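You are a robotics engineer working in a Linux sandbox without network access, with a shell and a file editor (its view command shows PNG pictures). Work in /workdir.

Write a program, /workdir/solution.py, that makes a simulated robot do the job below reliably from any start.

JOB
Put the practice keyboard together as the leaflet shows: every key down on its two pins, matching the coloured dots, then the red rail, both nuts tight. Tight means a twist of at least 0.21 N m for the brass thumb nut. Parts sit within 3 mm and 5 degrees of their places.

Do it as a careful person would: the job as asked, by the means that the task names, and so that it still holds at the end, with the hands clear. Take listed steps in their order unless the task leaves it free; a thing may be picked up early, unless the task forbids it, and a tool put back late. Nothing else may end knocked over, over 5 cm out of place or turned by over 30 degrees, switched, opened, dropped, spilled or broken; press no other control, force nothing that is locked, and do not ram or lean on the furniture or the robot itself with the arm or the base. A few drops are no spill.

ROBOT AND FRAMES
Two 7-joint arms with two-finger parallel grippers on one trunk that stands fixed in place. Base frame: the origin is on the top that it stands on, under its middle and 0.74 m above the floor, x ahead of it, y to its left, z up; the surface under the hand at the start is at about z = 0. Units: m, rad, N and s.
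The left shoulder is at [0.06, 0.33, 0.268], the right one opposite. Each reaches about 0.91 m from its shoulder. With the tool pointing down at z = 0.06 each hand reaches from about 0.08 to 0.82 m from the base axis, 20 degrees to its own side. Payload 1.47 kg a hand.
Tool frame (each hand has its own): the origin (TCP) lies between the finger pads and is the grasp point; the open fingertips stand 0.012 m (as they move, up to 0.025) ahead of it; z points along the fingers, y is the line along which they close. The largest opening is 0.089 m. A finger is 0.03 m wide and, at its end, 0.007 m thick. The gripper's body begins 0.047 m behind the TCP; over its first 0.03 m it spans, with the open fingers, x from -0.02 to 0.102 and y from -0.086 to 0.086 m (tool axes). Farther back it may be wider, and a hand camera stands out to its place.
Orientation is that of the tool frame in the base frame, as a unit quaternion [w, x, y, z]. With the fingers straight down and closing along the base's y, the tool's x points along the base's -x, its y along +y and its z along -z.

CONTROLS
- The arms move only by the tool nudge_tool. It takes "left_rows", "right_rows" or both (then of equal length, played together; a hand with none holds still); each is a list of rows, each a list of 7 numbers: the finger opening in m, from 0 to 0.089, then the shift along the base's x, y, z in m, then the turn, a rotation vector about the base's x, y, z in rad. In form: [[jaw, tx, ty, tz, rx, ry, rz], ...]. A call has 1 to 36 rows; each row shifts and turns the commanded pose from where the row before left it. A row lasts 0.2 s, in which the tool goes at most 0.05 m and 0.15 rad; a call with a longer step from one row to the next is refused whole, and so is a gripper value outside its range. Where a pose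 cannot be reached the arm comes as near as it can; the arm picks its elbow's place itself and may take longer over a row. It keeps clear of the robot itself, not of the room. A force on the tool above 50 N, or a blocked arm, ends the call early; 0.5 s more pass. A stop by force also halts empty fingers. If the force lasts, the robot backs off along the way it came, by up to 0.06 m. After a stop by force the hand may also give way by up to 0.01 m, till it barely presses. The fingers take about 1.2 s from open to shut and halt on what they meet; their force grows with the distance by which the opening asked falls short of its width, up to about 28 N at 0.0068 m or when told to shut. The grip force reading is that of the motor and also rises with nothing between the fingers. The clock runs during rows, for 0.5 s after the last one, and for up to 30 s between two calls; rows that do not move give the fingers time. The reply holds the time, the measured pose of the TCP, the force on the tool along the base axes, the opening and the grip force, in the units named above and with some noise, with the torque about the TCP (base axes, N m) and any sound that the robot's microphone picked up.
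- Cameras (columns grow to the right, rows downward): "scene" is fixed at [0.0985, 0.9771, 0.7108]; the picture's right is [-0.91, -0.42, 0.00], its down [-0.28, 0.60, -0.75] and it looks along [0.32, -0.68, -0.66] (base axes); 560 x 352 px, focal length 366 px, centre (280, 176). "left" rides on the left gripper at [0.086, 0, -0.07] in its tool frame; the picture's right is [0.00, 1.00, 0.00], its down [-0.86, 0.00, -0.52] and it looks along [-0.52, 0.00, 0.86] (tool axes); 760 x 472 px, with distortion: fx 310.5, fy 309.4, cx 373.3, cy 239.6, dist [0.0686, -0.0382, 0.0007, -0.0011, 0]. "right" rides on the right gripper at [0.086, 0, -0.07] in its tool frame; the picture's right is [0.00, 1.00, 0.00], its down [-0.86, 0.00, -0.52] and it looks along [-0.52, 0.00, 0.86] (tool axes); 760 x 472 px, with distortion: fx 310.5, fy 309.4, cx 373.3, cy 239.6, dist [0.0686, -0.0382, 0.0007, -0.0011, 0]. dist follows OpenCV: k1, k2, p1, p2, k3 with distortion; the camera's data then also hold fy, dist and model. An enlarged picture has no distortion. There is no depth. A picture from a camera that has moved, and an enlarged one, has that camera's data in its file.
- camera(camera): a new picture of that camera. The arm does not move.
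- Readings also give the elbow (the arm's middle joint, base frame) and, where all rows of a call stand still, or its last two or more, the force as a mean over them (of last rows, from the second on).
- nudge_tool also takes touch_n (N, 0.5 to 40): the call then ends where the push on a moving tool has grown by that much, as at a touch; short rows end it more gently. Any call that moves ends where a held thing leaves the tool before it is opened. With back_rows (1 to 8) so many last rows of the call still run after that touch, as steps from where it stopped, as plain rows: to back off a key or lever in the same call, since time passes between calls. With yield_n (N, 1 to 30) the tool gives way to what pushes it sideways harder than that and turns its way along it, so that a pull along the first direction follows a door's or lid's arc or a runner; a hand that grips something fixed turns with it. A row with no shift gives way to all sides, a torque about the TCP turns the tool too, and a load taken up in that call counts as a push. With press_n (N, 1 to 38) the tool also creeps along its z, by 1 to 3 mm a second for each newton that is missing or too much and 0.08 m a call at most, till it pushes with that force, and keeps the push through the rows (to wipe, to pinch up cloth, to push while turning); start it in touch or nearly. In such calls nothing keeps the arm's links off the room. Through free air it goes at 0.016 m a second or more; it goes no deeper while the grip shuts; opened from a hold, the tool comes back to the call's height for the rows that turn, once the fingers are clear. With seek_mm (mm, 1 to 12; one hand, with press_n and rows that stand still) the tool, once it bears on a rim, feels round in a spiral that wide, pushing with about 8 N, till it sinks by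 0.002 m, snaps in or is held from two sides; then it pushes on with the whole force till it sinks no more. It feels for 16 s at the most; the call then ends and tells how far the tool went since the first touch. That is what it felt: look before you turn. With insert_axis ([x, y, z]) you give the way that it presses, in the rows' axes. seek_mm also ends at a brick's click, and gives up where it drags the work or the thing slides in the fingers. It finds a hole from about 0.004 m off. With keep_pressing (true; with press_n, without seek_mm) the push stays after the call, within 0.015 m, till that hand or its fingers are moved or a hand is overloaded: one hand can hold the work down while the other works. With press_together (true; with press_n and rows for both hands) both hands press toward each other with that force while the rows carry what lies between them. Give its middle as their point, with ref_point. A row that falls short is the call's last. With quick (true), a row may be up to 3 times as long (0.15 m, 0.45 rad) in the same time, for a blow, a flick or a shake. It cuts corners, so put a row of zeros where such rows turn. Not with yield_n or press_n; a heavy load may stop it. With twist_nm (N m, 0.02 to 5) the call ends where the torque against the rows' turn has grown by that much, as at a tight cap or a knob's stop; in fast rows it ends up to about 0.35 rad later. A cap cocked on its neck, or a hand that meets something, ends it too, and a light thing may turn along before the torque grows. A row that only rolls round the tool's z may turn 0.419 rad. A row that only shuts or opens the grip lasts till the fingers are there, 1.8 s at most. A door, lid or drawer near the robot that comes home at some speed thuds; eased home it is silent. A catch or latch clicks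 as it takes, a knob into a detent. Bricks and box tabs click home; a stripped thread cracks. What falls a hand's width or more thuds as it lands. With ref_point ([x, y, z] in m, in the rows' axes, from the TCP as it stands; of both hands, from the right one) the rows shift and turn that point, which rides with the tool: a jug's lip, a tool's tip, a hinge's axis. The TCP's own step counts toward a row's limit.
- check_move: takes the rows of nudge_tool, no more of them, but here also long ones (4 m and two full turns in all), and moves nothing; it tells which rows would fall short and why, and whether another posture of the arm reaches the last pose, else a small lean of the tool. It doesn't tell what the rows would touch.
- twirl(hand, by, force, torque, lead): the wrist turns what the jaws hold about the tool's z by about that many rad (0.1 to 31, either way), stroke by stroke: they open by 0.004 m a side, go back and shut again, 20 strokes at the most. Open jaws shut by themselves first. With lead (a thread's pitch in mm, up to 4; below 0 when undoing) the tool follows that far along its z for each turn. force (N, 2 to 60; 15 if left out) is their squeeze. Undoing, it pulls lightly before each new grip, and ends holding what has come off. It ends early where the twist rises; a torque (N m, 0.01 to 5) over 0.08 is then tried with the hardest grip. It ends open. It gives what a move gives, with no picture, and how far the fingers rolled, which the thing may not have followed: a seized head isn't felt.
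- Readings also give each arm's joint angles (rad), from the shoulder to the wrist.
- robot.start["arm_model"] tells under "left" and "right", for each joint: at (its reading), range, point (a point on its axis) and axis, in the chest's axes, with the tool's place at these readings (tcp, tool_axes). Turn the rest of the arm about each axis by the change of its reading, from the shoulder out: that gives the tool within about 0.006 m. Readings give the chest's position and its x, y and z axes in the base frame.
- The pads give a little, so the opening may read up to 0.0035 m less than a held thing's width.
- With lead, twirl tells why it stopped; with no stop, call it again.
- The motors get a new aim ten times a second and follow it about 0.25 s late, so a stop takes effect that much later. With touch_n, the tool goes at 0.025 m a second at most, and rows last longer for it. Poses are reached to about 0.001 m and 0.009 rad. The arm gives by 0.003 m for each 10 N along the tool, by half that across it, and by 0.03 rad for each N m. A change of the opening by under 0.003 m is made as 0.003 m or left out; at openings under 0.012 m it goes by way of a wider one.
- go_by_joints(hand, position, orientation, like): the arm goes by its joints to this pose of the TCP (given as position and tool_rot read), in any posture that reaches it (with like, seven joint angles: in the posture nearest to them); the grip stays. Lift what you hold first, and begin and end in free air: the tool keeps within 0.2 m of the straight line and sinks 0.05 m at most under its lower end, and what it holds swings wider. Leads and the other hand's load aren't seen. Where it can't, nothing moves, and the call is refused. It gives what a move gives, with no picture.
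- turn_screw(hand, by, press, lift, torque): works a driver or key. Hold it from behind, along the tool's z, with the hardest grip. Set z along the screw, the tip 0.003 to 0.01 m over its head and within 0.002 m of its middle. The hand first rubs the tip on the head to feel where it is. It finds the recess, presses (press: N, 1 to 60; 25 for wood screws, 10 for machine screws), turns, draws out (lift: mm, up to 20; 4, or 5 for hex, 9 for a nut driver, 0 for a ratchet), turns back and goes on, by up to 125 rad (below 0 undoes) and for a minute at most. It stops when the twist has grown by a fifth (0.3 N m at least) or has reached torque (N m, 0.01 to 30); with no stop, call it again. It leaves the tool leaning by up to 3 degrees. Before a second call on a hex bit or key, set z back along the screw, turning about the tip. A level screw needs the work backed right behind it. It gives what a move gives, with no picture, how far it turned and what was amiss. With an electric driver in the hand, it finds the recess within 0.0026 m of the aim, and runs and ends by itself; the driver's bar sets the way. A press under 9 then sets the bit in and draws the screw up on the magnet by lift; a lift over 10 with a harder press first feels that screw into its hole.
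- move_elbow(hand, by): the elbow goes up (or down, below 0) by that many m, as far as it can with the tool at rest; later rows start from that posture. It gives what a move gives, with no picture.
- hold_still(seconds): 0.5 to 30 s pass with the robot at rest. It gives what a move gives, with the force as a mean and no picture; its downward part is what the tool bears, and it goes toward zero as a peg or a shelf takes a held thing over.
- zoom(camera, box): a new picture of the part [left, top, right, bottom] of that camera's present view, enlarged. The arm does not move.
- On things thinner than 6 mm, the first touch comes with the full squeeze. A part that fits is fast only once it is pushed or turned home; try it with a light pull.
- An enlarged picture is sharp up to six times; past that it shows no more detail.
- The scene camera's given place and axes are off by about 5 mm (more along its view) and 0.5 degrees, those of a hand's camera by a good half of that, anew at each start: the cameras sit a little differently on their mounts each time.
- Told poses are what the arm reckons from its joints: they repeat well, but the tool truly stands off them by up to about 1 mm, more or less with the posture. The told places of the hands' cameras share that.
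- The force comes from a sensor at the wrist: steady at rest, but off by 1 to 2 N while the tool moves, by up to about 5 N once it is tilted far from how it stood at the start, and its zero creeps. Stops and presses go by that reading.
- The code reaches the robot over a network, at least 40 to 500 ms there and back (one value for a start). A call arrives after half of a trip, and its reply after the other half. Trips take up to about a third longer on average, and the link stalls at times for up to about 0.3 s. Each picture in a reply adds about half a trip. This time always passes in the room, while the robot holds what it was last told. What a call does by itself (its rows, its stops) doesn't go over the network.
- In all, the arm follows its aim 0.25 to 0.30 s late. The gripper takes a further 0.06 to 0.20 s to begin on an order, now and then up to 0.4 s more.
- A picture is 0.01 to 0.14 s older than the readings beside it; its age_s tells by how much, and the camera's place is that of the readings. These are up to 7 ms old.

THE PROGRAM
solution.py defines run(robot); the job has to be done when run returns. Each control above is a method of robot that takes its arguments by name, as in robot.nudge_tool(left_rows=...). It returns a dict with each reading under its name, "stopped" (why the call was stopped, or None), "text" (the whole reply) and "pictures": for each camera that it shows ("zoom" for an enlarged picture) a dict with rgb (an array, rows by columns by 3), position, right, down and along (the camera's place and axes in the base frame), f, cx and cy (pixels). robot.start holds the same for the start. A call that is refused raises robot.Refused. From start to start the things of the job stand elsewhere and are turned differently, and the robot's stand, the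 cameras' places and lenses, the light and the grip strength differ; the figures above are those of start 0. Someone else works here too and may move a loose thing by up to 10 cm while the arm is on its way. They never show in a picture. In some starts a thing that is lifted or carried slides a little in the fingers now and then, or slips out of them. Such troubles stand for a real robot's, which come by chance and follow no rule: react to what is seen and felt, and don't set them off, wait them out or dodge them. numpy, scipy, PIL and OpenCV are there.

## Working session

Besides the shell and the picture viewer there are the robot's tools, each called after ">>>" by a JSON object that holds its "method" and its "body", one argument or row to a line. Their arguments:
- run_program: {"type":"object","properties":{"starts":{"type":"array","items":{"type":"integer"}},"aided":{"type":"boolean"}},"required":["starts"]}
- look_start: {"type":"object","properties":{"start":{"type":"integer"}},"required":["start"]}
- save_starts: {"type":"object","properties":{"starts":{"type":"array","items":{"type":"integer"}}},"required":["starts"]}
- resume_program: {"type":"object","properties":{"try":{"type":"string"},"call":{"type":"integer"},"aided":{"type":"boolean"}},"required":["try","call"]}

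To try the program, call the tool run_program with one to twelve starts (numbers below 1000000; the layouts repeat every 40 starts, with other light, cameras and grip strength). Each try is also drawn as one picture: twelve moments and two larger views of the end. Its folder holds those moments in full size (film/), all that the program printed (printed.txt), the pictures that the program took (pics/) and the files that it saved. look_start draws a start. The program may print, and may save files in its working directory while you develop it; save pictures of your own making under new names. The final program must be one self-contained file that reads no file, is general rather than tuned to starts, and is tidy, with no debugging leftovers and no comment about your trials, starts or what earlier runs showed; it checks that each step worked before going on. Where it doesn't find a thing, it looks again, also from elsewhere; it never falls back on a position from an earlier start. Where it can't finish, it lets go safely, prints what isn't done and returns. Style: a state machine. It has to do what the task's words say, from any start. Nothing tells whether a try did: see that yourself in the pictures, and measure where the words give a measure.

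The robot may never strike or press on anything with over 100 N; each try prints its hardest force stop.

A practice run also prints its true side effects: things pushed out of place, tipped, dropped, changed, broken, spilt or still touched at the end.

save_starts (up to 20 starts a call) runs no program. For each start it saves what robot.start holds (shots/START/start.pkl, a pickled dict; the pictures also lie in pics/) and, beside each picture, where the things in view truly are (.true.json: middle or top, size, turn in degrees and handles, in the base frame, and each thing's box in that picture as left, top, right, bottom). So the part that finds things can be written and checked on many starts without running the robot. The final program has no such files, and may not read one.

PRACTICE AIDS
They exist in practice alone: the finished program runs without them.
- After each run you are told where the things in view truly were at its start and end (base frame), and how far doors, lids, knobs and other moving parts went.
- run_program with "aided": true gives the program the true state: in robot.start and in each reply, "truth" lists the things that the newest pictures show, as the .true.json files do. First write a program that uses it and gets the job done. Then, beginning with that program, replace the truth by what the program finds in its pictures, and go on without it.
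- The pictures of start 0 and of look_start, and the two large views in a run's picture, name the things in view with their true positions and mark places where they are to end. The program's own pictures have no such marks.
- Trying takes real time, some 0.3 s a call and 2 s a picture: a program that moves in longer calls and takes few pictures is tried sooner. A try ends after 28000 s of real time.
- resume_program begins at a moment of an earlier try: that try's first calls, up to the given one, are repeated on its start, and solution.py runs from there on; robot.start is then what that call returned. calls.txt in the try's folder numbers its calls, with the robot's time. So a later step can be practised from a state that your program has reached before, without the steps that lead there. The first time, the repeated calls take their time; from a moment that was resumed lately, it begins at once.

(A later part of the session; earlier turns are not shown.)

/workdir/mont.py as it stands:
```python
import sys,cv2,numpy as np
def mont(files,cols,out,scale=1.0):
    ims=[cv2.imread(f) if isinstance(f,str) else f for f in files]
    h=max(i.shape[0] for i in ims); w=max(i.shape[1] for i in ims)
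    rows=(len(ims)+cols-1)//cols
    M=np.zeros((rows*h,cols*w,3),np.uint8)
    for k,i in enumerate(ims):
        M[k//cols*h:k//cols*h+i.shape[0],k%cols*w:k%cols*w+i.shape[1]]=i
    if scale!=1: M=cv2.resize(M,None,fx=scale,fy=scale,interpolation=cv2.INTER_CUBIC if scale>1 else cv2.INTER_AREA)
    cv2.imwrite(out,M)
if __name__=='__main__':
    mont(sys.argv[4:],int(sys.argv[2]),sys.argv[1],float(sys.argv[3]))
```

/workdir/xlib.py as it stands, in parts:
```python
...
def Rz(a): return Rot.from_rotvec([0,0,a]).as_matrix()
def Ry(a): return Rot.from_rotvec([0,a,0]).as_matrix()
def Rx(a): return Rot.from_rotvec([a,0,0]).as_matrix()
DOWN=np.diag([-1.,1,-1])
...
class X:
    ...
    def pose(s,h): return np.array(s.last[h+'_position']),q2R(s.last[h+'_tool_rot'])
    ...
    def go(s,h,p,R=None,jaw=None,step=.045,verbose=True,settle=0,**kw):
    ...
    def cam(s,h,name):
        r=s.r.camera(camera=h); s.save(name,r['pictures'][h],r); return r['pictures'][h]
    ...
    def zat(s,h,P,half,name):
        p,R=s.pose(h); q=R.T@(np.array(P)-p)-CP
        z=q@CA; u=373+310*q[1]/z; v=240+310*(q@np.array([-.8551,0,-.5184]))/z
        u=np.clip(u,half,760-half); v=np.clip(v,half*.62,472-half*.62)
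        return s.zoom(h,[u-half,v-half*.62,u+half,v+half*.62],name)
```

>>> {"method": "run_program", "body": {
  "starts": [0],
  "aided": true
}}

```text
start 0: the program ran to its end; ended at 80 s after 102 calls; force stops 0; side effects: none; picture: runs/006_start0/film.png
truly, at the start (base frame, m): key frame middle [0.411, 0.094, 0.042], turned -94.0 degrees; white c key middle [0.483, -0.362, 0.011], turned 99.0 degrees; white d key middle [0.375, 0.323, 0.011], turned -89.0 degrees; white e key middle [0.382, -0.067, 0.011], turned -90.0 degrees; white f key middle [0.42, -0.282, 0.011], turned -88.0 degrees; white g key middle [0.39, 0.244, 0.011], turned -90.0 degrees; white a key middle [0.386, -0.165, 0.011], turned -91.0 degrees; white b key middle [0.302, 0.547, 0.011], turned -115.0 degrees; white top c key middle [0.39, 0.425, 0.011], turned -90.0 degrees; black key middle [0.398, 0.278, 0.017], turned -91.0 degrees; black key middle [0.367, 0.373, 0.017], turned -92.0 degrees; black key middle [0.416, 0.458, 0.017], turned -90.0 degrees; black key middle [0.462, -0.109, 0.017], turned -89.0 degrees; black key middle [0.188, -0.209, 0.017], turned 94.0 degrees; key stop rail middle [0.177, 0.101, 0.007], turned 88.0 degrees; brass thumb nut middle [0.133, 0.146, 0.008], turned -93.0 degrees
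truly, at the end (base frame, m): key frame middle [0.411, 0.094, 0.042], turned -94.0 degrees; white c key middle [0.483, -0.362, 0.011], turned 99.0 degrees; white d key middle [0.375, 0.323, 0.011], turned -89.0 degrees; white e key middle [0.382, -0.067, 0.011], turned -90.0 degrees; white f key middle [0.42, -0.282, 0.011], turned -88.0 degrees; white g key middle [0.39, 0.244, 0.011], turned -90.0 degrees; white a key middle [0.386, -0.165, 0.011], turned -91.0 degrees; white b key middle [0.302, 0.547, 0.011], turned -115.0 degrees; white top c key middle [0.39, 0.425, 0.011], turned -90.0 degrees; black key middle [0.398, 0.278, 0.017], turned -91.0 degrees; black key middle [0.377, 0.366, 0.017], turned -93.0 degrees; black key middle [0.416, 0.458, 0.017], turned -90.0 degrees; black key middle [0.462, -0.109, 0.017], turned -89.0 degrees; black key middle [0.188, -0.209, 0.017], turned 94.0 degrees; key stop rail middle [0.177, 0.101, 0.007], turned 88.0 degrees; brass thumb nut middle [0.133, 0.146, 0.008], turned -93.0 degrees
ed; the commanded pose now lies on the row's line, as far along as the tool got"]
go left [0.385  0.323  0.0712] err [-0.2 -0.6  0.1] [ 1.3  1.5 -0.2] t 67.8 F [-0.3, 0.3, 0.3] w 0.0359 0.0 None []
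go left [0.385  0.323  0.0712] err [-0.3 -0.5  0.1] [ 1.5 -1.3 -0.2] t 69.7 F [-0.4, 0.4, -0.1] w 0.0 22.6 None []
go left [0.385 0.323 0.2  ] err [-0.8 -0.6  0.4] [ 1.5 -1.3 -0.2] t 71.7 F [-0.4, 0.3, -0.1] w 0.0 22.0 None []
go left [0.42 0.12 0.3 ] err [-0.3 -0.8 -0.6] [-1.4 -0.4  2.8] t 76.4 F [-0.5, 0.1, -0.2] w 0.0 22.9 None []
t: 76.4
left_position: [0.4197, 0.1192, 0.2994]
left_tool_rot: [0.001, -0.001, 0.796, -0.606]
left_force: [-0.5, 0.1, -0.2]
left_mean force: [-0.56, 0.14, 0.09]
left_ft_torque: [-0.05, -0.02, 0.07]
left_gripper_width: 0.0
left_gripper_force: 22.9
left_joint angles: [1.642, -1.801, -1.382, 2.552, -0.768, 0.771, -2.342]
left_elbow: [0.1321, 0.6128, 0.211]
right_position: [0.3501, -0.3503, 0.3]
right_tool_rot: [0.001, 0.002, 1.0, 0.001]
right_force: [0.3, -0.5, -0.1]
right_mean force: [0.39, -0.39, -0.03]
right_ft_torque: [0.08, 0.05, -0.01]
right_gripper_width: 0.0888
right_gripper_force: 0.1
right_joint angles: [1.068, -1.002, -0.714, 2.36, -0.586, 1.634, -2.552]
right_elbow: [-0.0181, -0.544, 0.4589]
left joints allow a turn about the tool's z of: [0.873, -6.283]
chest position: [-0.0001, -0.0, 0.2679]
chest axes: [[1.0, 0.0, 0.0], [0.0, 1.0, 0.0], [0.0, 0.0, 1.0]]
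go right [ 0.42 -0.12  0.27] err [-23.  -75.   10.7] [-331.1  337.3 -444.3] t 79.2 F [-0.5, -0.8, 0.8] w 0.0888 0.2 None []
t: 79.2
left_position: [0.4196, 0.1193, 0.2994]
left_tool_rot: [0.002, -0.002, 0.796, -0.606]
left_force: [-0.9, 0.2, -0.1]
left_ft_torque: [-0.03, -0.03, 0.14]
left_gripper_width: 0.0
left_gripper_force: 22.4
left_joint angles: [1.642, -1.801, -1.382, 2.552, -0.768, 0.771, -2.34]
left_elbow: [0.1321, 0.6128, 0.211]
right_position: [0.397, -0.195, 0.2807]
right_tool_rot: [0.314, -0.409, 0.797, 0.314]
right_force: [-0.5, -0.8, 0.8]
right_ft_torque: [-0.01, -0.02, -0.04]
right_gripper_width: 0.0888
right_gripper_force: 0.2
right_joint angles: [1.527, -2.019, -1.101, 2.656, -1.157, 1.285, -3.056]
right_elbow: [0.0949, -0.606, 0.1629]
right hand out of reach, approached as far as the arm can: row 10 (row 10: joint 2, 7 at its end (1 is at the shoulder); short by 0.01 m and 0.087 rad)
right joints allow a turn about the tool's z of: [6.283, 0.0]
chest position: [-0.0001, -0.0, 0.2679]
chest axes: [[1.0, 0.0002, 0.0], [-0.0002, 1.0, 0.0], [0.0, 0.0, 1.0]]
```

```bash
cd /workdir; d=runs/006_start0; head -52 $d/printed.txt | cut -c1-420; python3 -c "
import cv2
from mont import mont
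mont([cv2.imread('$d/'+n+'.png')[::-1,::-1] for n in ['pre','touch','v2_bal','v2_fro','v9_bal','v9_fro']],2,'v/a.png')"
```

```text
go right [ 0.35 -0.35  0.3 ] err [ 0.1 -0.2  0.1] [ 4. -4.  0.] t 1.7 F [-0.1, 0.1, -0.2] w 0.0888 0.0 None []
go left [0.45 0.2  0.3 ] err [0.  0.2 0.1] [2. 0. 2.] t 2.9 F [0.0, 0.2, 0.0] w 0.0888 0.0 None []
go left [0.4179 0.094  0.2256] err [ 0.1  0.2 -0.5] [ 0.  -2.6  0. ] t 5.0 F [-0.2, 0.1, -0.1] w 0.0888 0.0 None []
[1.337, 0.485, -1.096, 1.684, 0.527, 1.791, -3.004] [0.175, -6.283]
   later [ 0.1  0.2 -0.5] [ 0.  -2.6  0. ]
go left [0.3322 0.094  0.1823] err [-0.2 -0.3 -0. ] [0. 0. 0.] t 8.9 F [-0.1, 0.1, 0.1] w 0.0888 0.1 None []
[1.587, -0.461, -0.817, 2.482, -0.389, 1.023, -2.107] [1.396, -5.585]
   later [-0.  -0.3 -0. ] [0. 0. 0.]
go left [0.2517 0.094  0.1814] err [ 0.3  0.4 -0.1] [1.6 2.3 2.3] t 12.7 F [-0.2, 0.3, 0.1] w 0.0888 0.1 None []
[1.459, -0.721, -0.37, 2.801, -0.684, 0.995, -1.606] [1.745, -6.109]
   later [ 0.3  0.4 -0.1] [1.6 2.3 2.3]
go left [0.3626 0.1439 0.2165] err [-0.4  0.1 -0.4] [ 1.8 -0.8  3.3] t 17.2 F [-0.1, 0.1, 0.1] w 0.0888 0.0 None []
[1.686, -0.712, -0.96, 2.41, -0.599, 1.253, -2.866] [0.698, -6.283]
   later [-0.5  0.1 -0.4] [0.  0.  3.3]
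go left [0.411  0.1532 0.1994] err [-6.6 -1.8  2. ] [ 5.7  0.  94. ] t 21.8 F [-0.2, 0.2, 0.2] w 0.0888 0.1 None []
[2.642, -2.016, -0.756, 2.215, -1.491, 2.477, -3.06] [0.0, -6.109]
   later [-6.6 -1.8  2.1] [ 5.7  0.  94. ]
go left [0.411  0.0647 0.207 ] err [-6.5 -0.8  2.2] [  2.  -46.7  85.1] t 25.7 F [-0.5, 0.0, -0.1] w 0.0888 0.0 None []
[3.018, -1.531, -1.103, 1.723, -1.398, 2.525, -2.943] [0.0, -6.283]
   later [-6.6 -0.8  2.1] [  1.  -47.8  83.4]
go left [0.4109 0.2155 0.1877] err [ -7.6 -59.7  10. ] [311.1  11.5  93.7] t 29.1 F [0.3, 0.3, 0.1] w 0.0888 0.0 None []
[2.625, -2.025, -0.764, 2.231, -1.492, 2.478, -3.065] [0.0, -6.283]
   later [ -7.5 -60.1  10.1] [313.9  14.3  93.3]
go left [0.4623 0.141  0.2165] err [-59.3  13.  -17.8] [ 13.4  -5.9 924. ] t 32.6 F [-0.2, 0.3, 0.1] w 0.0888 0.1 None []
[2.63, -2.018, -0.766, 2.224, -1.487, 2.477, -3.058] [0.0, -6.109]
   later [-59.3  13.  -17.8] [ 13.4  -5.9 924. ]
go left [0.4702 0.0941 0.1994] err [-67.8  58.3  -1. ] [  20.2  -15.7 1655.4] t 35.4 F [-0.2, 0.3, 0.0] w 0.0888 0.0 None []
[2.637, -2.009, -0.771, 2.217, -1.484, 2.478, -3.061] [0.0, -6.109]
   later [-67.8  58.4  -1. ] [  20.2  -15.7 1655.4]
go left [0.5325 0.0942 0.1877] err [-127.7   58.5   10.9] [ 276.5 -224.5 1646. ] t 38.2 F [-0.1, 0.2, 0.2] w 0.0888 0.0 None []
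[2.635, -2.011, -0.768, 2.199, -1.48, 2.475, -3.06] [0.0, -6.283]
   later [-127.7   58.4   10.9] [ 276.5 -224.5 1646. ]
go left [0.3817 0.094  0.207 ] err [-127.1   59.3   10.4] [-982.5 -222.6 1348. ] t 42.7 F [-0.2, 0.3, -0.1] w 0.0888 0.0 None []
[2.477, -1.534, -0.665, 2.941, -1.311, 2.201, -2.51] [0.524, -6.283]
   later [-127.    59.2   10.4] [-982.5 -222.6 1348. ]
go left [0.4157 0.1043 0.2287] err [-127.2   57.9   10.2] [ -82.  -726.9 1515.8] t 47.7 F [-0.2, 0.2, 0.3] w 0.0888 0.1 None []
[2.471, -1.072, -1.005, 2.342, -0.927, 2.147, -1.679] [1.745, -5.236]
   later [-127.2   57.9   10.2] [ -82.2 -726.3 1513.9]
go left [0.3997 0.0166 0.2131] err [-127.5   59.5   10.8] [ 694.7 -383.3 1482.9] t 53.8 F [-0.4, 0.1, 0.4] w 0.0888 0.1 None []
[2.608, -0.506, -1.656, 1.963, -0.155, 1.745, -0.236] [3.84, -3.491]
   later [-127.5   59.5   10.8] [ 691.8 -383.5 1482.5]
go left [0.3997 0.1714 0.2131] err [-127.6   59.1   10.6] [ 692.8  794.9 1310.4] t 58.1 F [-0.5, 0.1, 0.2] w 0.0888 0.1 None []
[1.492, -1.178, -1.157, 2.456, -0.321, 1.611, -0.73] [2.967, -4.538]
   later [-127.5   59.    10.6] [ 692.8  794.9 1310.4]
go left [0.4 0.3 0.2] err [-127.7   59.3   11. ] [ 218.9  223.4 1651.8] t 61.5 F [-0.7, 0.1, 0.2] w 0.0888 0.1 None []
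go left [0.385 0.323 0.08 ] err [-128.    59.4   10.6] [ 210.   229.6 1649.2] t 63.4 F [-0.3, 0.0, 0.2] w 0.0359 0.1 None []
go left [0.385 0.323 0.   ] err [-127.3   59.4   63.2] [ 210.   231.8 1649.1] t 65.7 F [-1.3, -0.1, 1.7] w 0.0359 0.0 stopped in row 2 (left hand): the force on the tool changed by as much as was asked; the commanded pose now lies on the row's line, as far along as the tool got ["stopped in row 2 (left hand): the force on the tool changed by as much as was asked; the commanded pose now lies on the row's line, as far 
go left [0.385  0.323  0.0712] err [-0.2 -0.6  0.1] [ 1.3  1.5 -0.2] t 67.8 F [-0.3, 0.3, 0.3] w 0.0359 0.0 None []
go left [0.385  0.323  0.0712] err [-0.3 -0.5  0.1] [ 1.5 -1.3 -0.2] t 69.7 F [-0.4, 0.4, -0.1] w 0.0 22.6 None []
go left [0.385 0.323 0.2  ] err [-0.8 -0.6  0.4] [ 1.5 -1.3 -0.2] t 71.7 F [-0.4, 0.3, -0.1] w 0.0 22.0 None []
go left [0.42 0.12 0.3 ] err [-0.3 -0.8 -0.6] [-1.4 -0.4  2.8] t 76.4 F [-0.5, 0.1, -0.2] w 0.0 22.9 None []
t: 76.4
```

View /workdir/v/a.png

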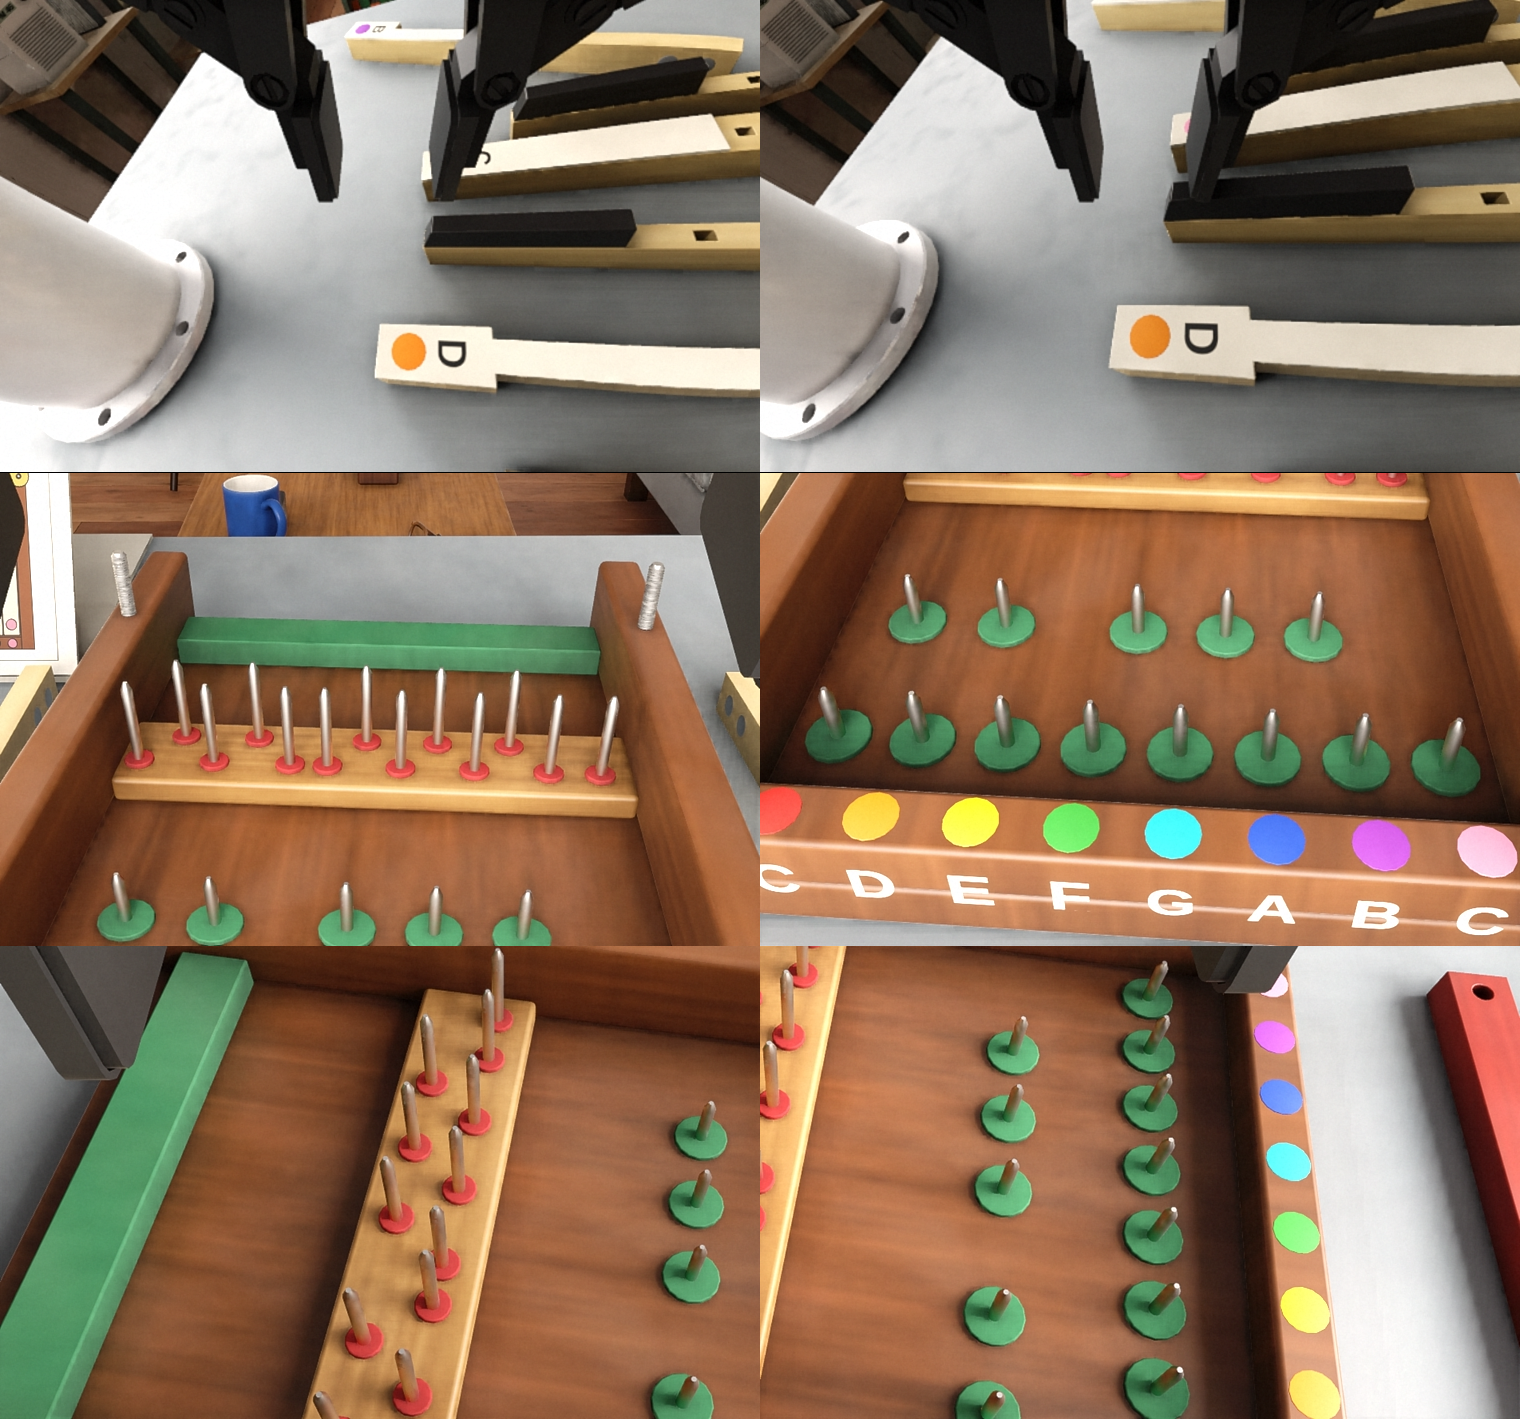

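```bash
cd /workdir; cat > geo.py <<'E'
import numpy as np, cv2, pickle
from xlib import *
def load(f): return pickle.load(open(f,'rb'))
def camR(p): 
    R=np.array([p['right'],p['down'],p['along']]).T
    u,_,v=np.linalg.svd(R); return u@v
def proj(p,P,cal=np.zeros(6)):
    R=camR(p); c=np.array(p['position'])+R@cal[:3]; R=R@Rot.from_rotvec(cal[3:]).as_matrix()
    q=(np.atleast_2d(P)-c)@R; x=q[:,0]/q[:,2]; y=q[:,1]/q[:,2]
    if 'dist' in p:
        k1,k2,p1,p2,k3=p['dist']; r=x*x+y*y; f=1+k1*r+k2*r*r
        x,y=x*f+2*p1*x*y+p2*(r+2*x*x),y*f+p1*(r+2*y*y)+2*p2*x*y
    return np.stack([p['f']*x+p['cx'],p.get('fy',p['f'])*y+p['cy']],1)
def ray(p,uv,cal=np.zeros(6)):
    R=camR(p); c=np.array(p['position'])+R@cal[:3]; R=R@Rot.from_rotvec(cal[3:]).as_matrix()
    K=np.array([[p['f'],0,p['cx']],[0,p.get('fy',p['f']),p['cy']],[0,0,1]])
    n=cv2.undistortPoints(np.array(uv,float).reshape(-1,1,2),K,np.array(p.get('dist',np.zeros(5)),float)).reshape(-1,2)
    d=np.c_[n,np.ones(len(n))]@R.T
    return c,d/np.linalg.norm(d,axis=1)[:,None]
def onz(p,uv,z,cal=np.zeros(6)):
    c,d=ray(p,uv,cal); return c+d*((z-c[2])/d[:,2])[:,None]
def tri(obs,cal=np.zeros(6)):
    A=np.zeros((3,3));b=np.zeros(3)
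    for p,uv in obs:
        c,d=ray(p,[uv],cal); M=np.eye(3)-np.outer(d[0],d[0]); A+=M;b+=M@c
    return np.linalg.solve(A,b)
E
d=runs/006_start0; python3 -c "
import cv2
from mont import mont
mont([cv2.imread('$d/'+n+'.png') for n in ['v0_full','v2_full','v4_full','v2_bak','v4_bak','v0_bak']],2,'v/a.png')"
```

```text
(no output)
```

View /workdir/v/a.png

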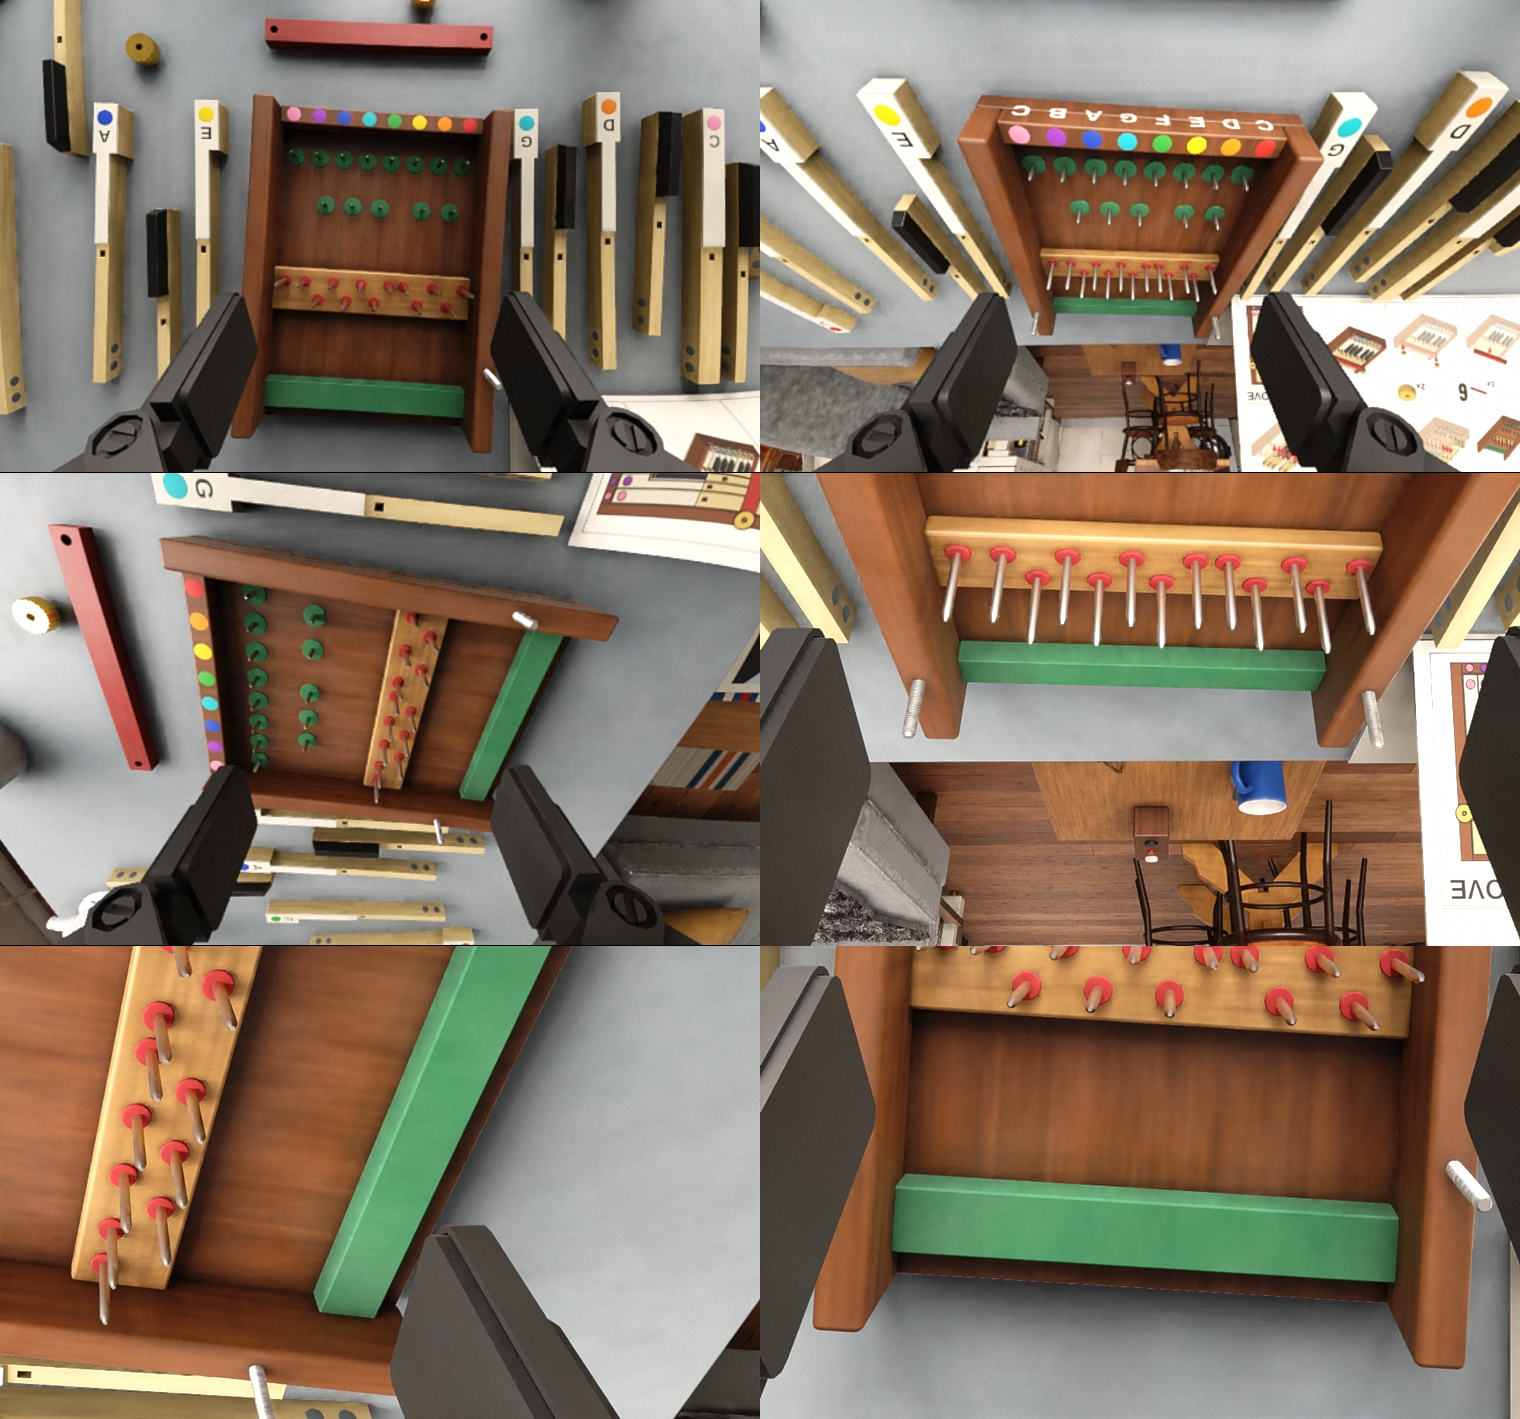

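```bash
cd /workdir; cat > m1.py <<'E'
from geo import *
from scipy.optimize import least_squares
from scipy.ndimage import map_coordinates
import glob
d='runs/006_start0/'
L=lambda n:load(d+n+'.pkl')
a,b,c=L('v0_full'),L('v2_full'),L('v4_full')
th=np.radians(-4);C=np.array([.411,.094,0])
loc=lambda P:np.round((P-C)@Rz(th)*1e3,1)
for n,o in dict(red=[(470,125),(506,148)],pink=[(294,114),(259,134)],g0=[(460,166),(483,175)],g7=[(296,156),(274,163)],b0=[(451,212),(455,213)],b1=[(421,211),(425,212)],b2=[(380,208),(380,210)],b4=[(326,205),(319,208)],r0=[(463,293),(453,270)],r7=[(288,281),(293,265)]).items():
    print(n,loc(tri([(a,o[0]),(b,o[1])])))
# blobs in the top view
p=L('v0_bal');im=p['rgb'].astype(float)
m=((im[...,0]>1.0*im[...,1]*2.2)&(im[...,2]>.8*im[...,1])&(im[...,0]>120)).astype(np.uint8)
n,l,st,ce=cv2.connectedComponentsWithStats(m)
print(sorted([list(loc(onz(p,[ce[i]],.022)[0])) for i in range(1,n) if st[i,4]>100],key=lambda r:-r[1]))
E
python3 m1.py | sed 's/np.float64//g'
```

```text
red [-142.4   80.4   34.9]
pink [-141.1  -84.2   34.8]
g0 [-107.6   78.9   20.7]
g7 [-106.2  -84.1   19.1]
b0 [-61.5  72.   18.9]
b1 [-60.7  43.4  18.6]
b2 [-60.8   2.2  19. ]
b4 [-59.9 -52.1  19.5]
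r0 [16.3 88.  29.2]
r7 [ 16.5 -82.   30.7]
[[(14.3), (86.8), (22.0)], [(31.8), (72.8), (22.0)], [(14.5), (58.2), (22.0)], [(32.3), (44.2), (22.0)], [(15.0), (29.6), (22.0)], [(15.0), (15.8), (22.0)], [(32.6), (2.5), (22.0)], [(15.2), (-11.2), (22.0)], [(32.8), (-24.6), (22.0)], [(15.5), (-38.3), (22.0)], [(33.1), (-51.9), (22.0)], [(15.8), (-65.5), (22.0)], [(15.6), (-84.3), (22.0)]]
```

```bash
cd /workdir; cat > m2.py <<'E'
from geo import *
from scipy.optimize import least_squares
from scipy.ndimage import map_coordinates, gaussian_filter
import glob
d='runs/006_start0/'
L=lambda n:load(d+n+'.pkl')
views=[L(f'v{k}_{n}') for k in [0,1,2,3,4,5,9,10,11,12,13] for n in ['bal','fro','full']]
P=23.5
circ=[]  # x,y,z,r,kind
for i in range(8): circ.append([-142,82.25-P*i,35,6.5,'dot'])
for i in range(8): circ.append([-107,82.25-P*i,19,8,'g'])
for y in [74,45.5,3.7,-23.3,-50.5]: circ.append([-60.5,y,19,8,'g'])
for y in [87,58.8,30.8,17.3,-9.5,-36.2,-63,-81.5]: circ.append([16,y,30,4.5,'r'])
for y in [73.3,45.2,4.1,-22.6,-49.6]: circ.append([33,y,30,4.5,'r'])
X0=np.array([c[:4] for c in circ],float)/1e3; kinds=[c[4] for c in circ]
def unpack(v): return v[:6],v[6:].reshape(-1,4)
th=np.radians(-3.7);C=np.array([.411,.0925,0])
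W=lambda X:X@Rz(th).T+C
ang=np.arange(24)/24*2*np.pi; ring=np.c_[np.cos(ang),np.sin(ang),0*ang]
def samp(im,uv): return np.stack([map_coordinates(im[...,k],[uv[...,1],uv[...,0]],order=1,mode='nearest') for k in range(3)],-1)
v=np.r_[np.zeros(6),X0.ravel()]
for p in views:
    im=p['rgb'].astype(np.float32); p['chr']=gaussian_filter(im/(im.sum(2,keepdims=True)+30),(.7,.7,0))
for it,rng in enumerate([3,2.5,1.5,1.2,.8,.8]):
    cal,X=unpack(v); obs=[]
    for p in views:
        o=[]
        for j,x in enumerate(X):
            pts=W(x[:3]+ring*x[3]); uv=proj(p,pts,cal)
            if ((pts-p['position'])@p['along']<.05).any() or uv.min()<8 or uv[:,0].max()>752 or uv[:,1].max()>464: continue
            t=np.roll(uv,-1,0)-np.roll(uv,1,0); n=np.c_[t[:,1],-t[:,0]]; n/=np.linalg.norm(n,axis=1)[:,None]; n*=np.sign(((uv-uv.mean(0))*n).sum(1))[:,None]
            ppm=p['f']/((pts[0]-p['position'])@p['along'])/1e3
            s=np.arange(-rng*ppm-1,rng*ppm+1.01,.25)
            pr=samp(p['chr'],uv[:,None]+s[None,:,None]*n[:,None])
            inner=np.median(samp(p['chr'],proj(p,W(x[:3]+ring*x[3]*.75),cal)),0); outer=np.median(samp(p['chr'],proj(p,W(x[:3]+ring*(x[3]+.002)),cal)),0)
            dd=inner-outer
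            if np.linalg.norm(dd)<.04: continue
            f=pr@dd/(dd@dd); g=f[:,:-8]-f[:,8:]; k=g.argmax(1); ok=(g.max(1)>.4)&(k>0)&(k<g.shape[1]-1)
            if kinds[j]!='dot': ok&=((pts-W(x[:3]))@(p['position']-W(x[:3]))<0.0002*0+0)  # far side only: top edge
            for i in np.where(ok)[0]: o.append([j,i,*(uv[i]+s[k[i]+4]*n[i]),*n[i],ppm])
        obs.append(np.array(o).reshape(-1,7))
    R0=dict(dot=0,g=8,r=21)
    def res(v):
        cal,X=unpack(v); out=[cal[:3]/.003*.05,cal[3:]/.005*.05]
        for p,o in zip(views,obs):
            if not len(o): continue
            j=o[:,0].astype(int); r=X[[R0[kinds[k]] for k in j],3]
            uv=proj(p,W(X[j,:3]+ring[o[:,1].astype(int)]*r[:,None]),cal)
            out.append(((uv-o[:,2:4])*o[:,4:6]).sum(1)/o[:,6])
        out.append((X[:,3]-X[[R0[k] for k in kinds],3])*1e4)
        out.append((X[:,2]-X[[R0[k] for k in kinds],2])*1e4)
        return np.concatenate(out)
    r=least_squares(res,v,loss='soft_l1',f_scale=.2,max_nfev=12); v=r.x
    print(it,len(r.fun),np.median(abs(r.fun)),np.round(v[:6]*1e3,2))
cal,X=unpack(v)
print(np.round(X*1e3,2))
pickle.dump((cal,X,th,C),open('m2.pkl','wb'))
E
time python3 m2.py
```

```text
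0 7637 0.24737453032516096 [ 0.11  1.22 -0.21 -1.54  1.46  0.46]
1 8232 0.21063275686655164 [-0.28  1.48 -0.37 -1.42  2.76  1.1 ]
2 8156 0.20603274341990643 [-0.4   1.51 -0.41 -1.39  3.15  1.24]
3 8053 0.202153404514799 [-0.4   1.49 -0.41 -1.44  3.16  1.26]
4 7535 0.17001749363630236 [-0.38  1.57 -0.36 -1.06  2.94  1.27]
5 7404 0.16186427651764643 [-0.38  1.56 -0.34 -1.06  2.9   1.25]
[[-140.04   83.09   35.74    6.62]
 [-139.71   59.81   35.74    6.62]
 [-139.68   36.18   35.76    6.62]
 [-139.63   12.55   35.72    6.62]
 [-139.58  -10.91   35.74    6.62]
 [-139.61  -34.49   35.72    6.62]
 [-139.62  -57.95   35.74    6.62]
 [-139.59  -81.51   35.78    6.62]
 [-104.42   83.12   20.26    8.9 ]
 [-104.31   59.61   20.24    8.9 ]
 [-104.25   36.06   20.25    8.9 ]
 [-104.22   12.61   20.25    8.9 ]
 [-104.17  -10.94   20.25    8.9 ]
 [-104.18  -34.41   20.27    8.9 ]
 [-104.19  -57.93   20.27    8.9 ]
 [-104.29  -81.46   20.29    8.9 ]
 [ -58.33   73.68   20.26    8.9 ]
 [ -58.24   45.48   20.26    8.9 ]
 [ -58.18    4.23   20.27    8.9 ]
 [ -58.14  -22.63   20.29    8.9 ]
 [ -58.15  -49.52   20.31    8.9 ]
 [  16.61   87.93   30.42    5.3 ]
 [  16.73   59.75   30.42    5.3 ]
 [  16.9    31.51   30.42    5.3 ]
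 [  16.92   17.73   30.41    5.3 ]
 [  16.88   -9.22   30.41    5.3 ]
 [  16.91  -36.1    30.42    5.3 ]
 [  16.84  -62.86   30.42    5.3 ]
 [  16.89  -81.31   30.49    5.3 ]
 [  33.63   73.87   30.41    5.3 ]
 [  33.89   45.59   30.42    5.3 ]
 [  33.93    4.24   30.41    5.3 ]
 [  33.89  -22.67   30.41    5.3 ]
 [  33.93  -49.53   30.42    5.3 ]]
real	0m28.049s
user	0m34.169s
sys	0m0.533s
```

```bash
cd /workdir; cat > m3.py <<'E'
from geo import *
cal,X,th,C=load('m2.pkl')
C=C+Rz(th)@np.array([0,.00087,0])
d='runs/006_start0/'
L=lambda n:load(d+n+'.pkl')
loc=lambda P:np.round((P-C)@Rz(th)*1e3,1)
def vert(p,uv,xy):
    c,dd=ray(p,[uv],cal); c=(c-C)@Rz(th); dd=dd[0]@Rz(th); t=(np.array(xy)/1e3-c[:2])@dd[:2]/(dd[:2]@dd[:2]); return np.round((c+t*dd)*1e3,1)
a=L('v2_bak');b=L('v0_bak');c=L('v4_bak');e=L('v2_fro');f=L('v2_full');g=L('v0_full');h=L('v4_full')
print('bal tip',vert(a,(614,158),(16.9,86.95)),vert(a,(186,148),(16.9,-82.25)),vert(c,(104,376),(16.9,-82.25)))
print('stud tip',loc(tri([(a,(618,270)),(b,(724,257))],cal)),'base',loc(tri([(a,(611,221)),(b,(695,224))],cal)))
fl=lambda u,v:(759-u,472-v)
print('front tip',vert(e,fl(1181-760,706-473),(-104.2,-11.75)),vert(e,fl(1137-760,585-473),(-58.2,3.36)))
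print('cheek back corners',loc(tri([(a,(560,272)),(b,(657,419))],cal)),loc(tri([(a,(614,274)),(b,(703,421))],cal)),loc(tri([(a,(202,266)),(b,(101,384))],cal)))
print('cheek front corners',loc(tri([(g,(515,112)),(f,(565,143))],cal)),loc(tri([(g,(254,96)),(f,(197,126))],cal)))
print('green rail',loc(tri([(a,(199,181)),(b,(137,241))],cal)),loc(tri([(a,(198,210)),(b,(133,304))],cal)),loc(tri([(a,(566,188)),(b,(638,272))],cal)))
print('bal rail',loc(tri([(a,(180,113)),(b,(153,61))],cal)))
E
python3 m3.py
cat xlib.py > solution.py; cat >> solution.py <<'E'
def run(robot):
    x=X(robot)
    x.go('right',[.40,-.3,.3])
    x.go('left',[.385,.323,.12],Rz(.017)@DOWN,jaw=.036,settle=3)
    x.go('left',[.385,.323,.035],settle=2)
    x.cam('left','pre')
    x.go('left',[.385,.323,.015],step=.005,touch_n=4)
    x.cam('left','touch')
    z=x.pose('left')[0][2]
    x.go('left',[.385,.323,z+.010],settle=2)
    x.go('left',None,jaw=0,settle=2)
    x.cam('left','grip')
    x.go('left',[.385,.323,.2],settle=3)
    x.cam('left','held')
    x.go('left',[.42,.12,.3],Rx(-1.3)@DOWN,settle=3)
    print(x.last['left_joint angles'])
    x.cam('left','held2')
    for k,(p,R) in enumerate([([.40,-.06,.25],Rx(1.0)@DOWN),([.33,-.02,.28],Rx(1.2)@DOWN),([.44,-.03,.28],Rx(1.2)@DOWN),([.42,.05,.40],Rx(.3)@Ry(.3)@DOWN)][:3]):
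        x.go('right',p,R,settle=3)
        x.cam('right',f'under{k}')
        x.zat('right',[.42,.10,.29],65,f'u{k}a')
        x.zat('right',[.30,.10,.29],65,f'u{k}b')
E
```

```text
bal tip [16.4 88.2 60.7] [ 17.  -81.7  61.9] [ 16.6 -82.3  61.6]
stud tip [ 82.3 105.   80.6] base [ 82.1 105.1  56.9]
front tip [-104.2  -11.8   38.7] [-58.2   3.4  38.8]
cheek back corners [151.1  96.9  54.7] [150.5 119.6  54.5] [149.4 -93.8  57. ]
cheek front corners [-150.4  117.9   42. ] [-149.  -115.2   45.1]
green rail [114.4 -94.9  25.9] [135.6 -95.3  31.5] [115.6  96.7  23.2]
bal rail [ 45.  -93.2  28.5]
```

>>> {"method": "run_program", "body": {
  "starts": [0],
  "aided": true
}}

```text
start 0: the program ran to its end; ended at 25 s after 25 calls; force stops 0; side effects: kb d is still touched; picture: runs/007_start0/film.png
truly, at the start (base frame, m): key frame middle [0.411, 0.094, 0.042], turned -94.0 degrees; white c key middle [0.483, -0.362, 0.011], turned 99.0 degrees; white d key middle [0.375, 0.323, 0.011], turned -89.0 degrees; white e key middle [0.382, -0.067, 0.011], turned -90.0 degrees; white f key middle [0.42, -0.282, 0.011], turned -88.0 degrees; white g key middle [0.39, 0.244, 0.011], turned -90.0 degrees; white a key middle [0.386, -0.165, 0.011], turned -91.0 degrees; white b key middle [0.302, 0.547, 0.011], turned -115.0 degrees; white top c key middle [0.39, 0.425, 0.011], turned -90.0 degrees; black key middle [0.398, 0.278, 0.017], turned -91.0 degrees; black key middle [0.367, 0.373, 0.017], turned -92.0 degrees; black key middle [0.416, 0.458, 0.017], turned -90.0 degrees; black key middle [0.462, -0.109, 0.017], turned -89.0 degrees; black key middle [0.188, -0.209, 0.017], turned 94.0 degrees; key stop rail middle [0.177, 0.101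, 0.007], turned 88.0 degrees; brass thumb nut middle [0.133, 0.146, 0.008], turned -93.0 degrees
truly, at the end (base frame, m): key frame middle [0.411, 0.094, 0.042], turned -94.0 degrees; white c key middle [0.483, -0.362, 0.011], turned 99.0 degrees; white d key middle [0.334, 0.098, 0.293], turned -90.0 degrees; white e key middle [0.382, -0.067, 0.011], turned -90.0 degrees; white f key middle [0.42, -0.282, 0.011], turned -88.0 degrees; white g key middle [0.39, 0.244, 0.011], turned -90.0 degrees; white a key middle [0.386, -0.165, 0.011], turned -91.0 degrees; white b key middle [0.302, 0.547, 0.011], turned -115.0 degrees; white top c key middle [0.39, 0.425, 0.011], turned -90.0 degrees; black key middle [0.398, 0.278, 0.017], turned -91.0 degrees; black key middle [0.367, 0.373, 0.017], turned -92.0 degrees; black key middle [0.416, 0.458, 0.017], turned -90.0 degrees; black key middle [0.462, -0.109, 0.017], turned -89.0 degrees; black key middle [0.188, -0.209, 0.017], turned 94.0 degrees; key stop rail middle [0.177, 0.101, 0.007], turned 88.0 degrees; brass thumb nut middle [0.133, 0.146, 0.008], turned -93.0 degrees
go right [ 0.4 -0.3  0.3] err [-0.4 -0.2 -0.2] [-0. -2. -0.] t 1.6 F [0.1, 0.0, 0.1] w 0.0888 0.0 None []
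go left [0.385 0.323 0.12 ] err [-0.7  0.1  0.2] [2. 4. 1.] t 3.7 F [0.0, 0.3, 0.3] w 0.0359 0.0 None []
go left [0.385 0.323 0.035] err [-0.4  0.5  0. ] [0. 0. 1.] t 5.2 F [-0.2, -0.1, 0.4] w 0.0359 0.1 None []
go left [0.385 0.323 0.015] err [-0.7  0.   9.5] [0. 0. 1.] t 6.9 F [0.1, 0.4, 1.0] w 0.0359 0.0 stopped in row 5 (left hand): the force on the tool changed by as much as was asked; the commanded pose now lies on the row's line, as far along as the tool got ["stopped in row 5 (left hand): the force on the tool changed by as much as was asked; the commanded pose now lies on the row's line, as far along as the tool got"]
go left [0.385  0.323  0.0345] err [ 0.2  0.6 -0.2] [-2. -2.  0.] t 8.4 F [-0.3, 0.0, -0.1] w 0.0359 0.1 None []
go left [0.385  0.323  0.0345] err [ 0.3  0.6 -0.2] [ 0. -2. -0.] t 10.6 F [0.2, -0.2, 0.2] w 0.0128 28.0 None []
go left [0.385 0.323 0.2  ] err [0.4 0.7 0.4] [ 0. -2. -0.] t 12.9 F [0.1, 0.0, -0.6] w 0.0128 28.2 None []
go left [0.42 0.12 0.3 ] err [-0.3  0.6 -0.3] [1.4 0.  0. ] t 16.3 F [-0.7, 0.0, -0.6] w 0.0128 28.2 None []
[1.552, -1.414, -1.349, 2.595, -0.195, 0.6, -2.761]
go right [ 0.4  -0.06  0.25] err [-0.1  0.4 -0.2] [-1.1  1.9 -3.5] t 19.4 F [-0.4, -0.1, 0.8] w 0.0888 0.1 None []
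go right [ 0.33 -0.02  0.28] err [-0.3  0.4  0.5] [1. 0. 0.] t 21.7 F [-0.7, -0.2, 0.7] w 0.0888 0.1 None []
go right [ 0.44 -0.03  0.28] err [-0.3  0.6 -0.2] [-1.8 -1.1  1.7] t 24.1 F [-0.8, -0.4, 0.6] w 0.0888 0.0 None []
```

```bash
cd /workdir; d=runs/007_start0; python3 -c "
import cv2
from mont import mont
mont([cv2.imread('$d/'+n+'.png') for n in ['pre','held','under0','under1','u2a','u1b']],2,'v/a.png')"
```

```text
(no output)
```

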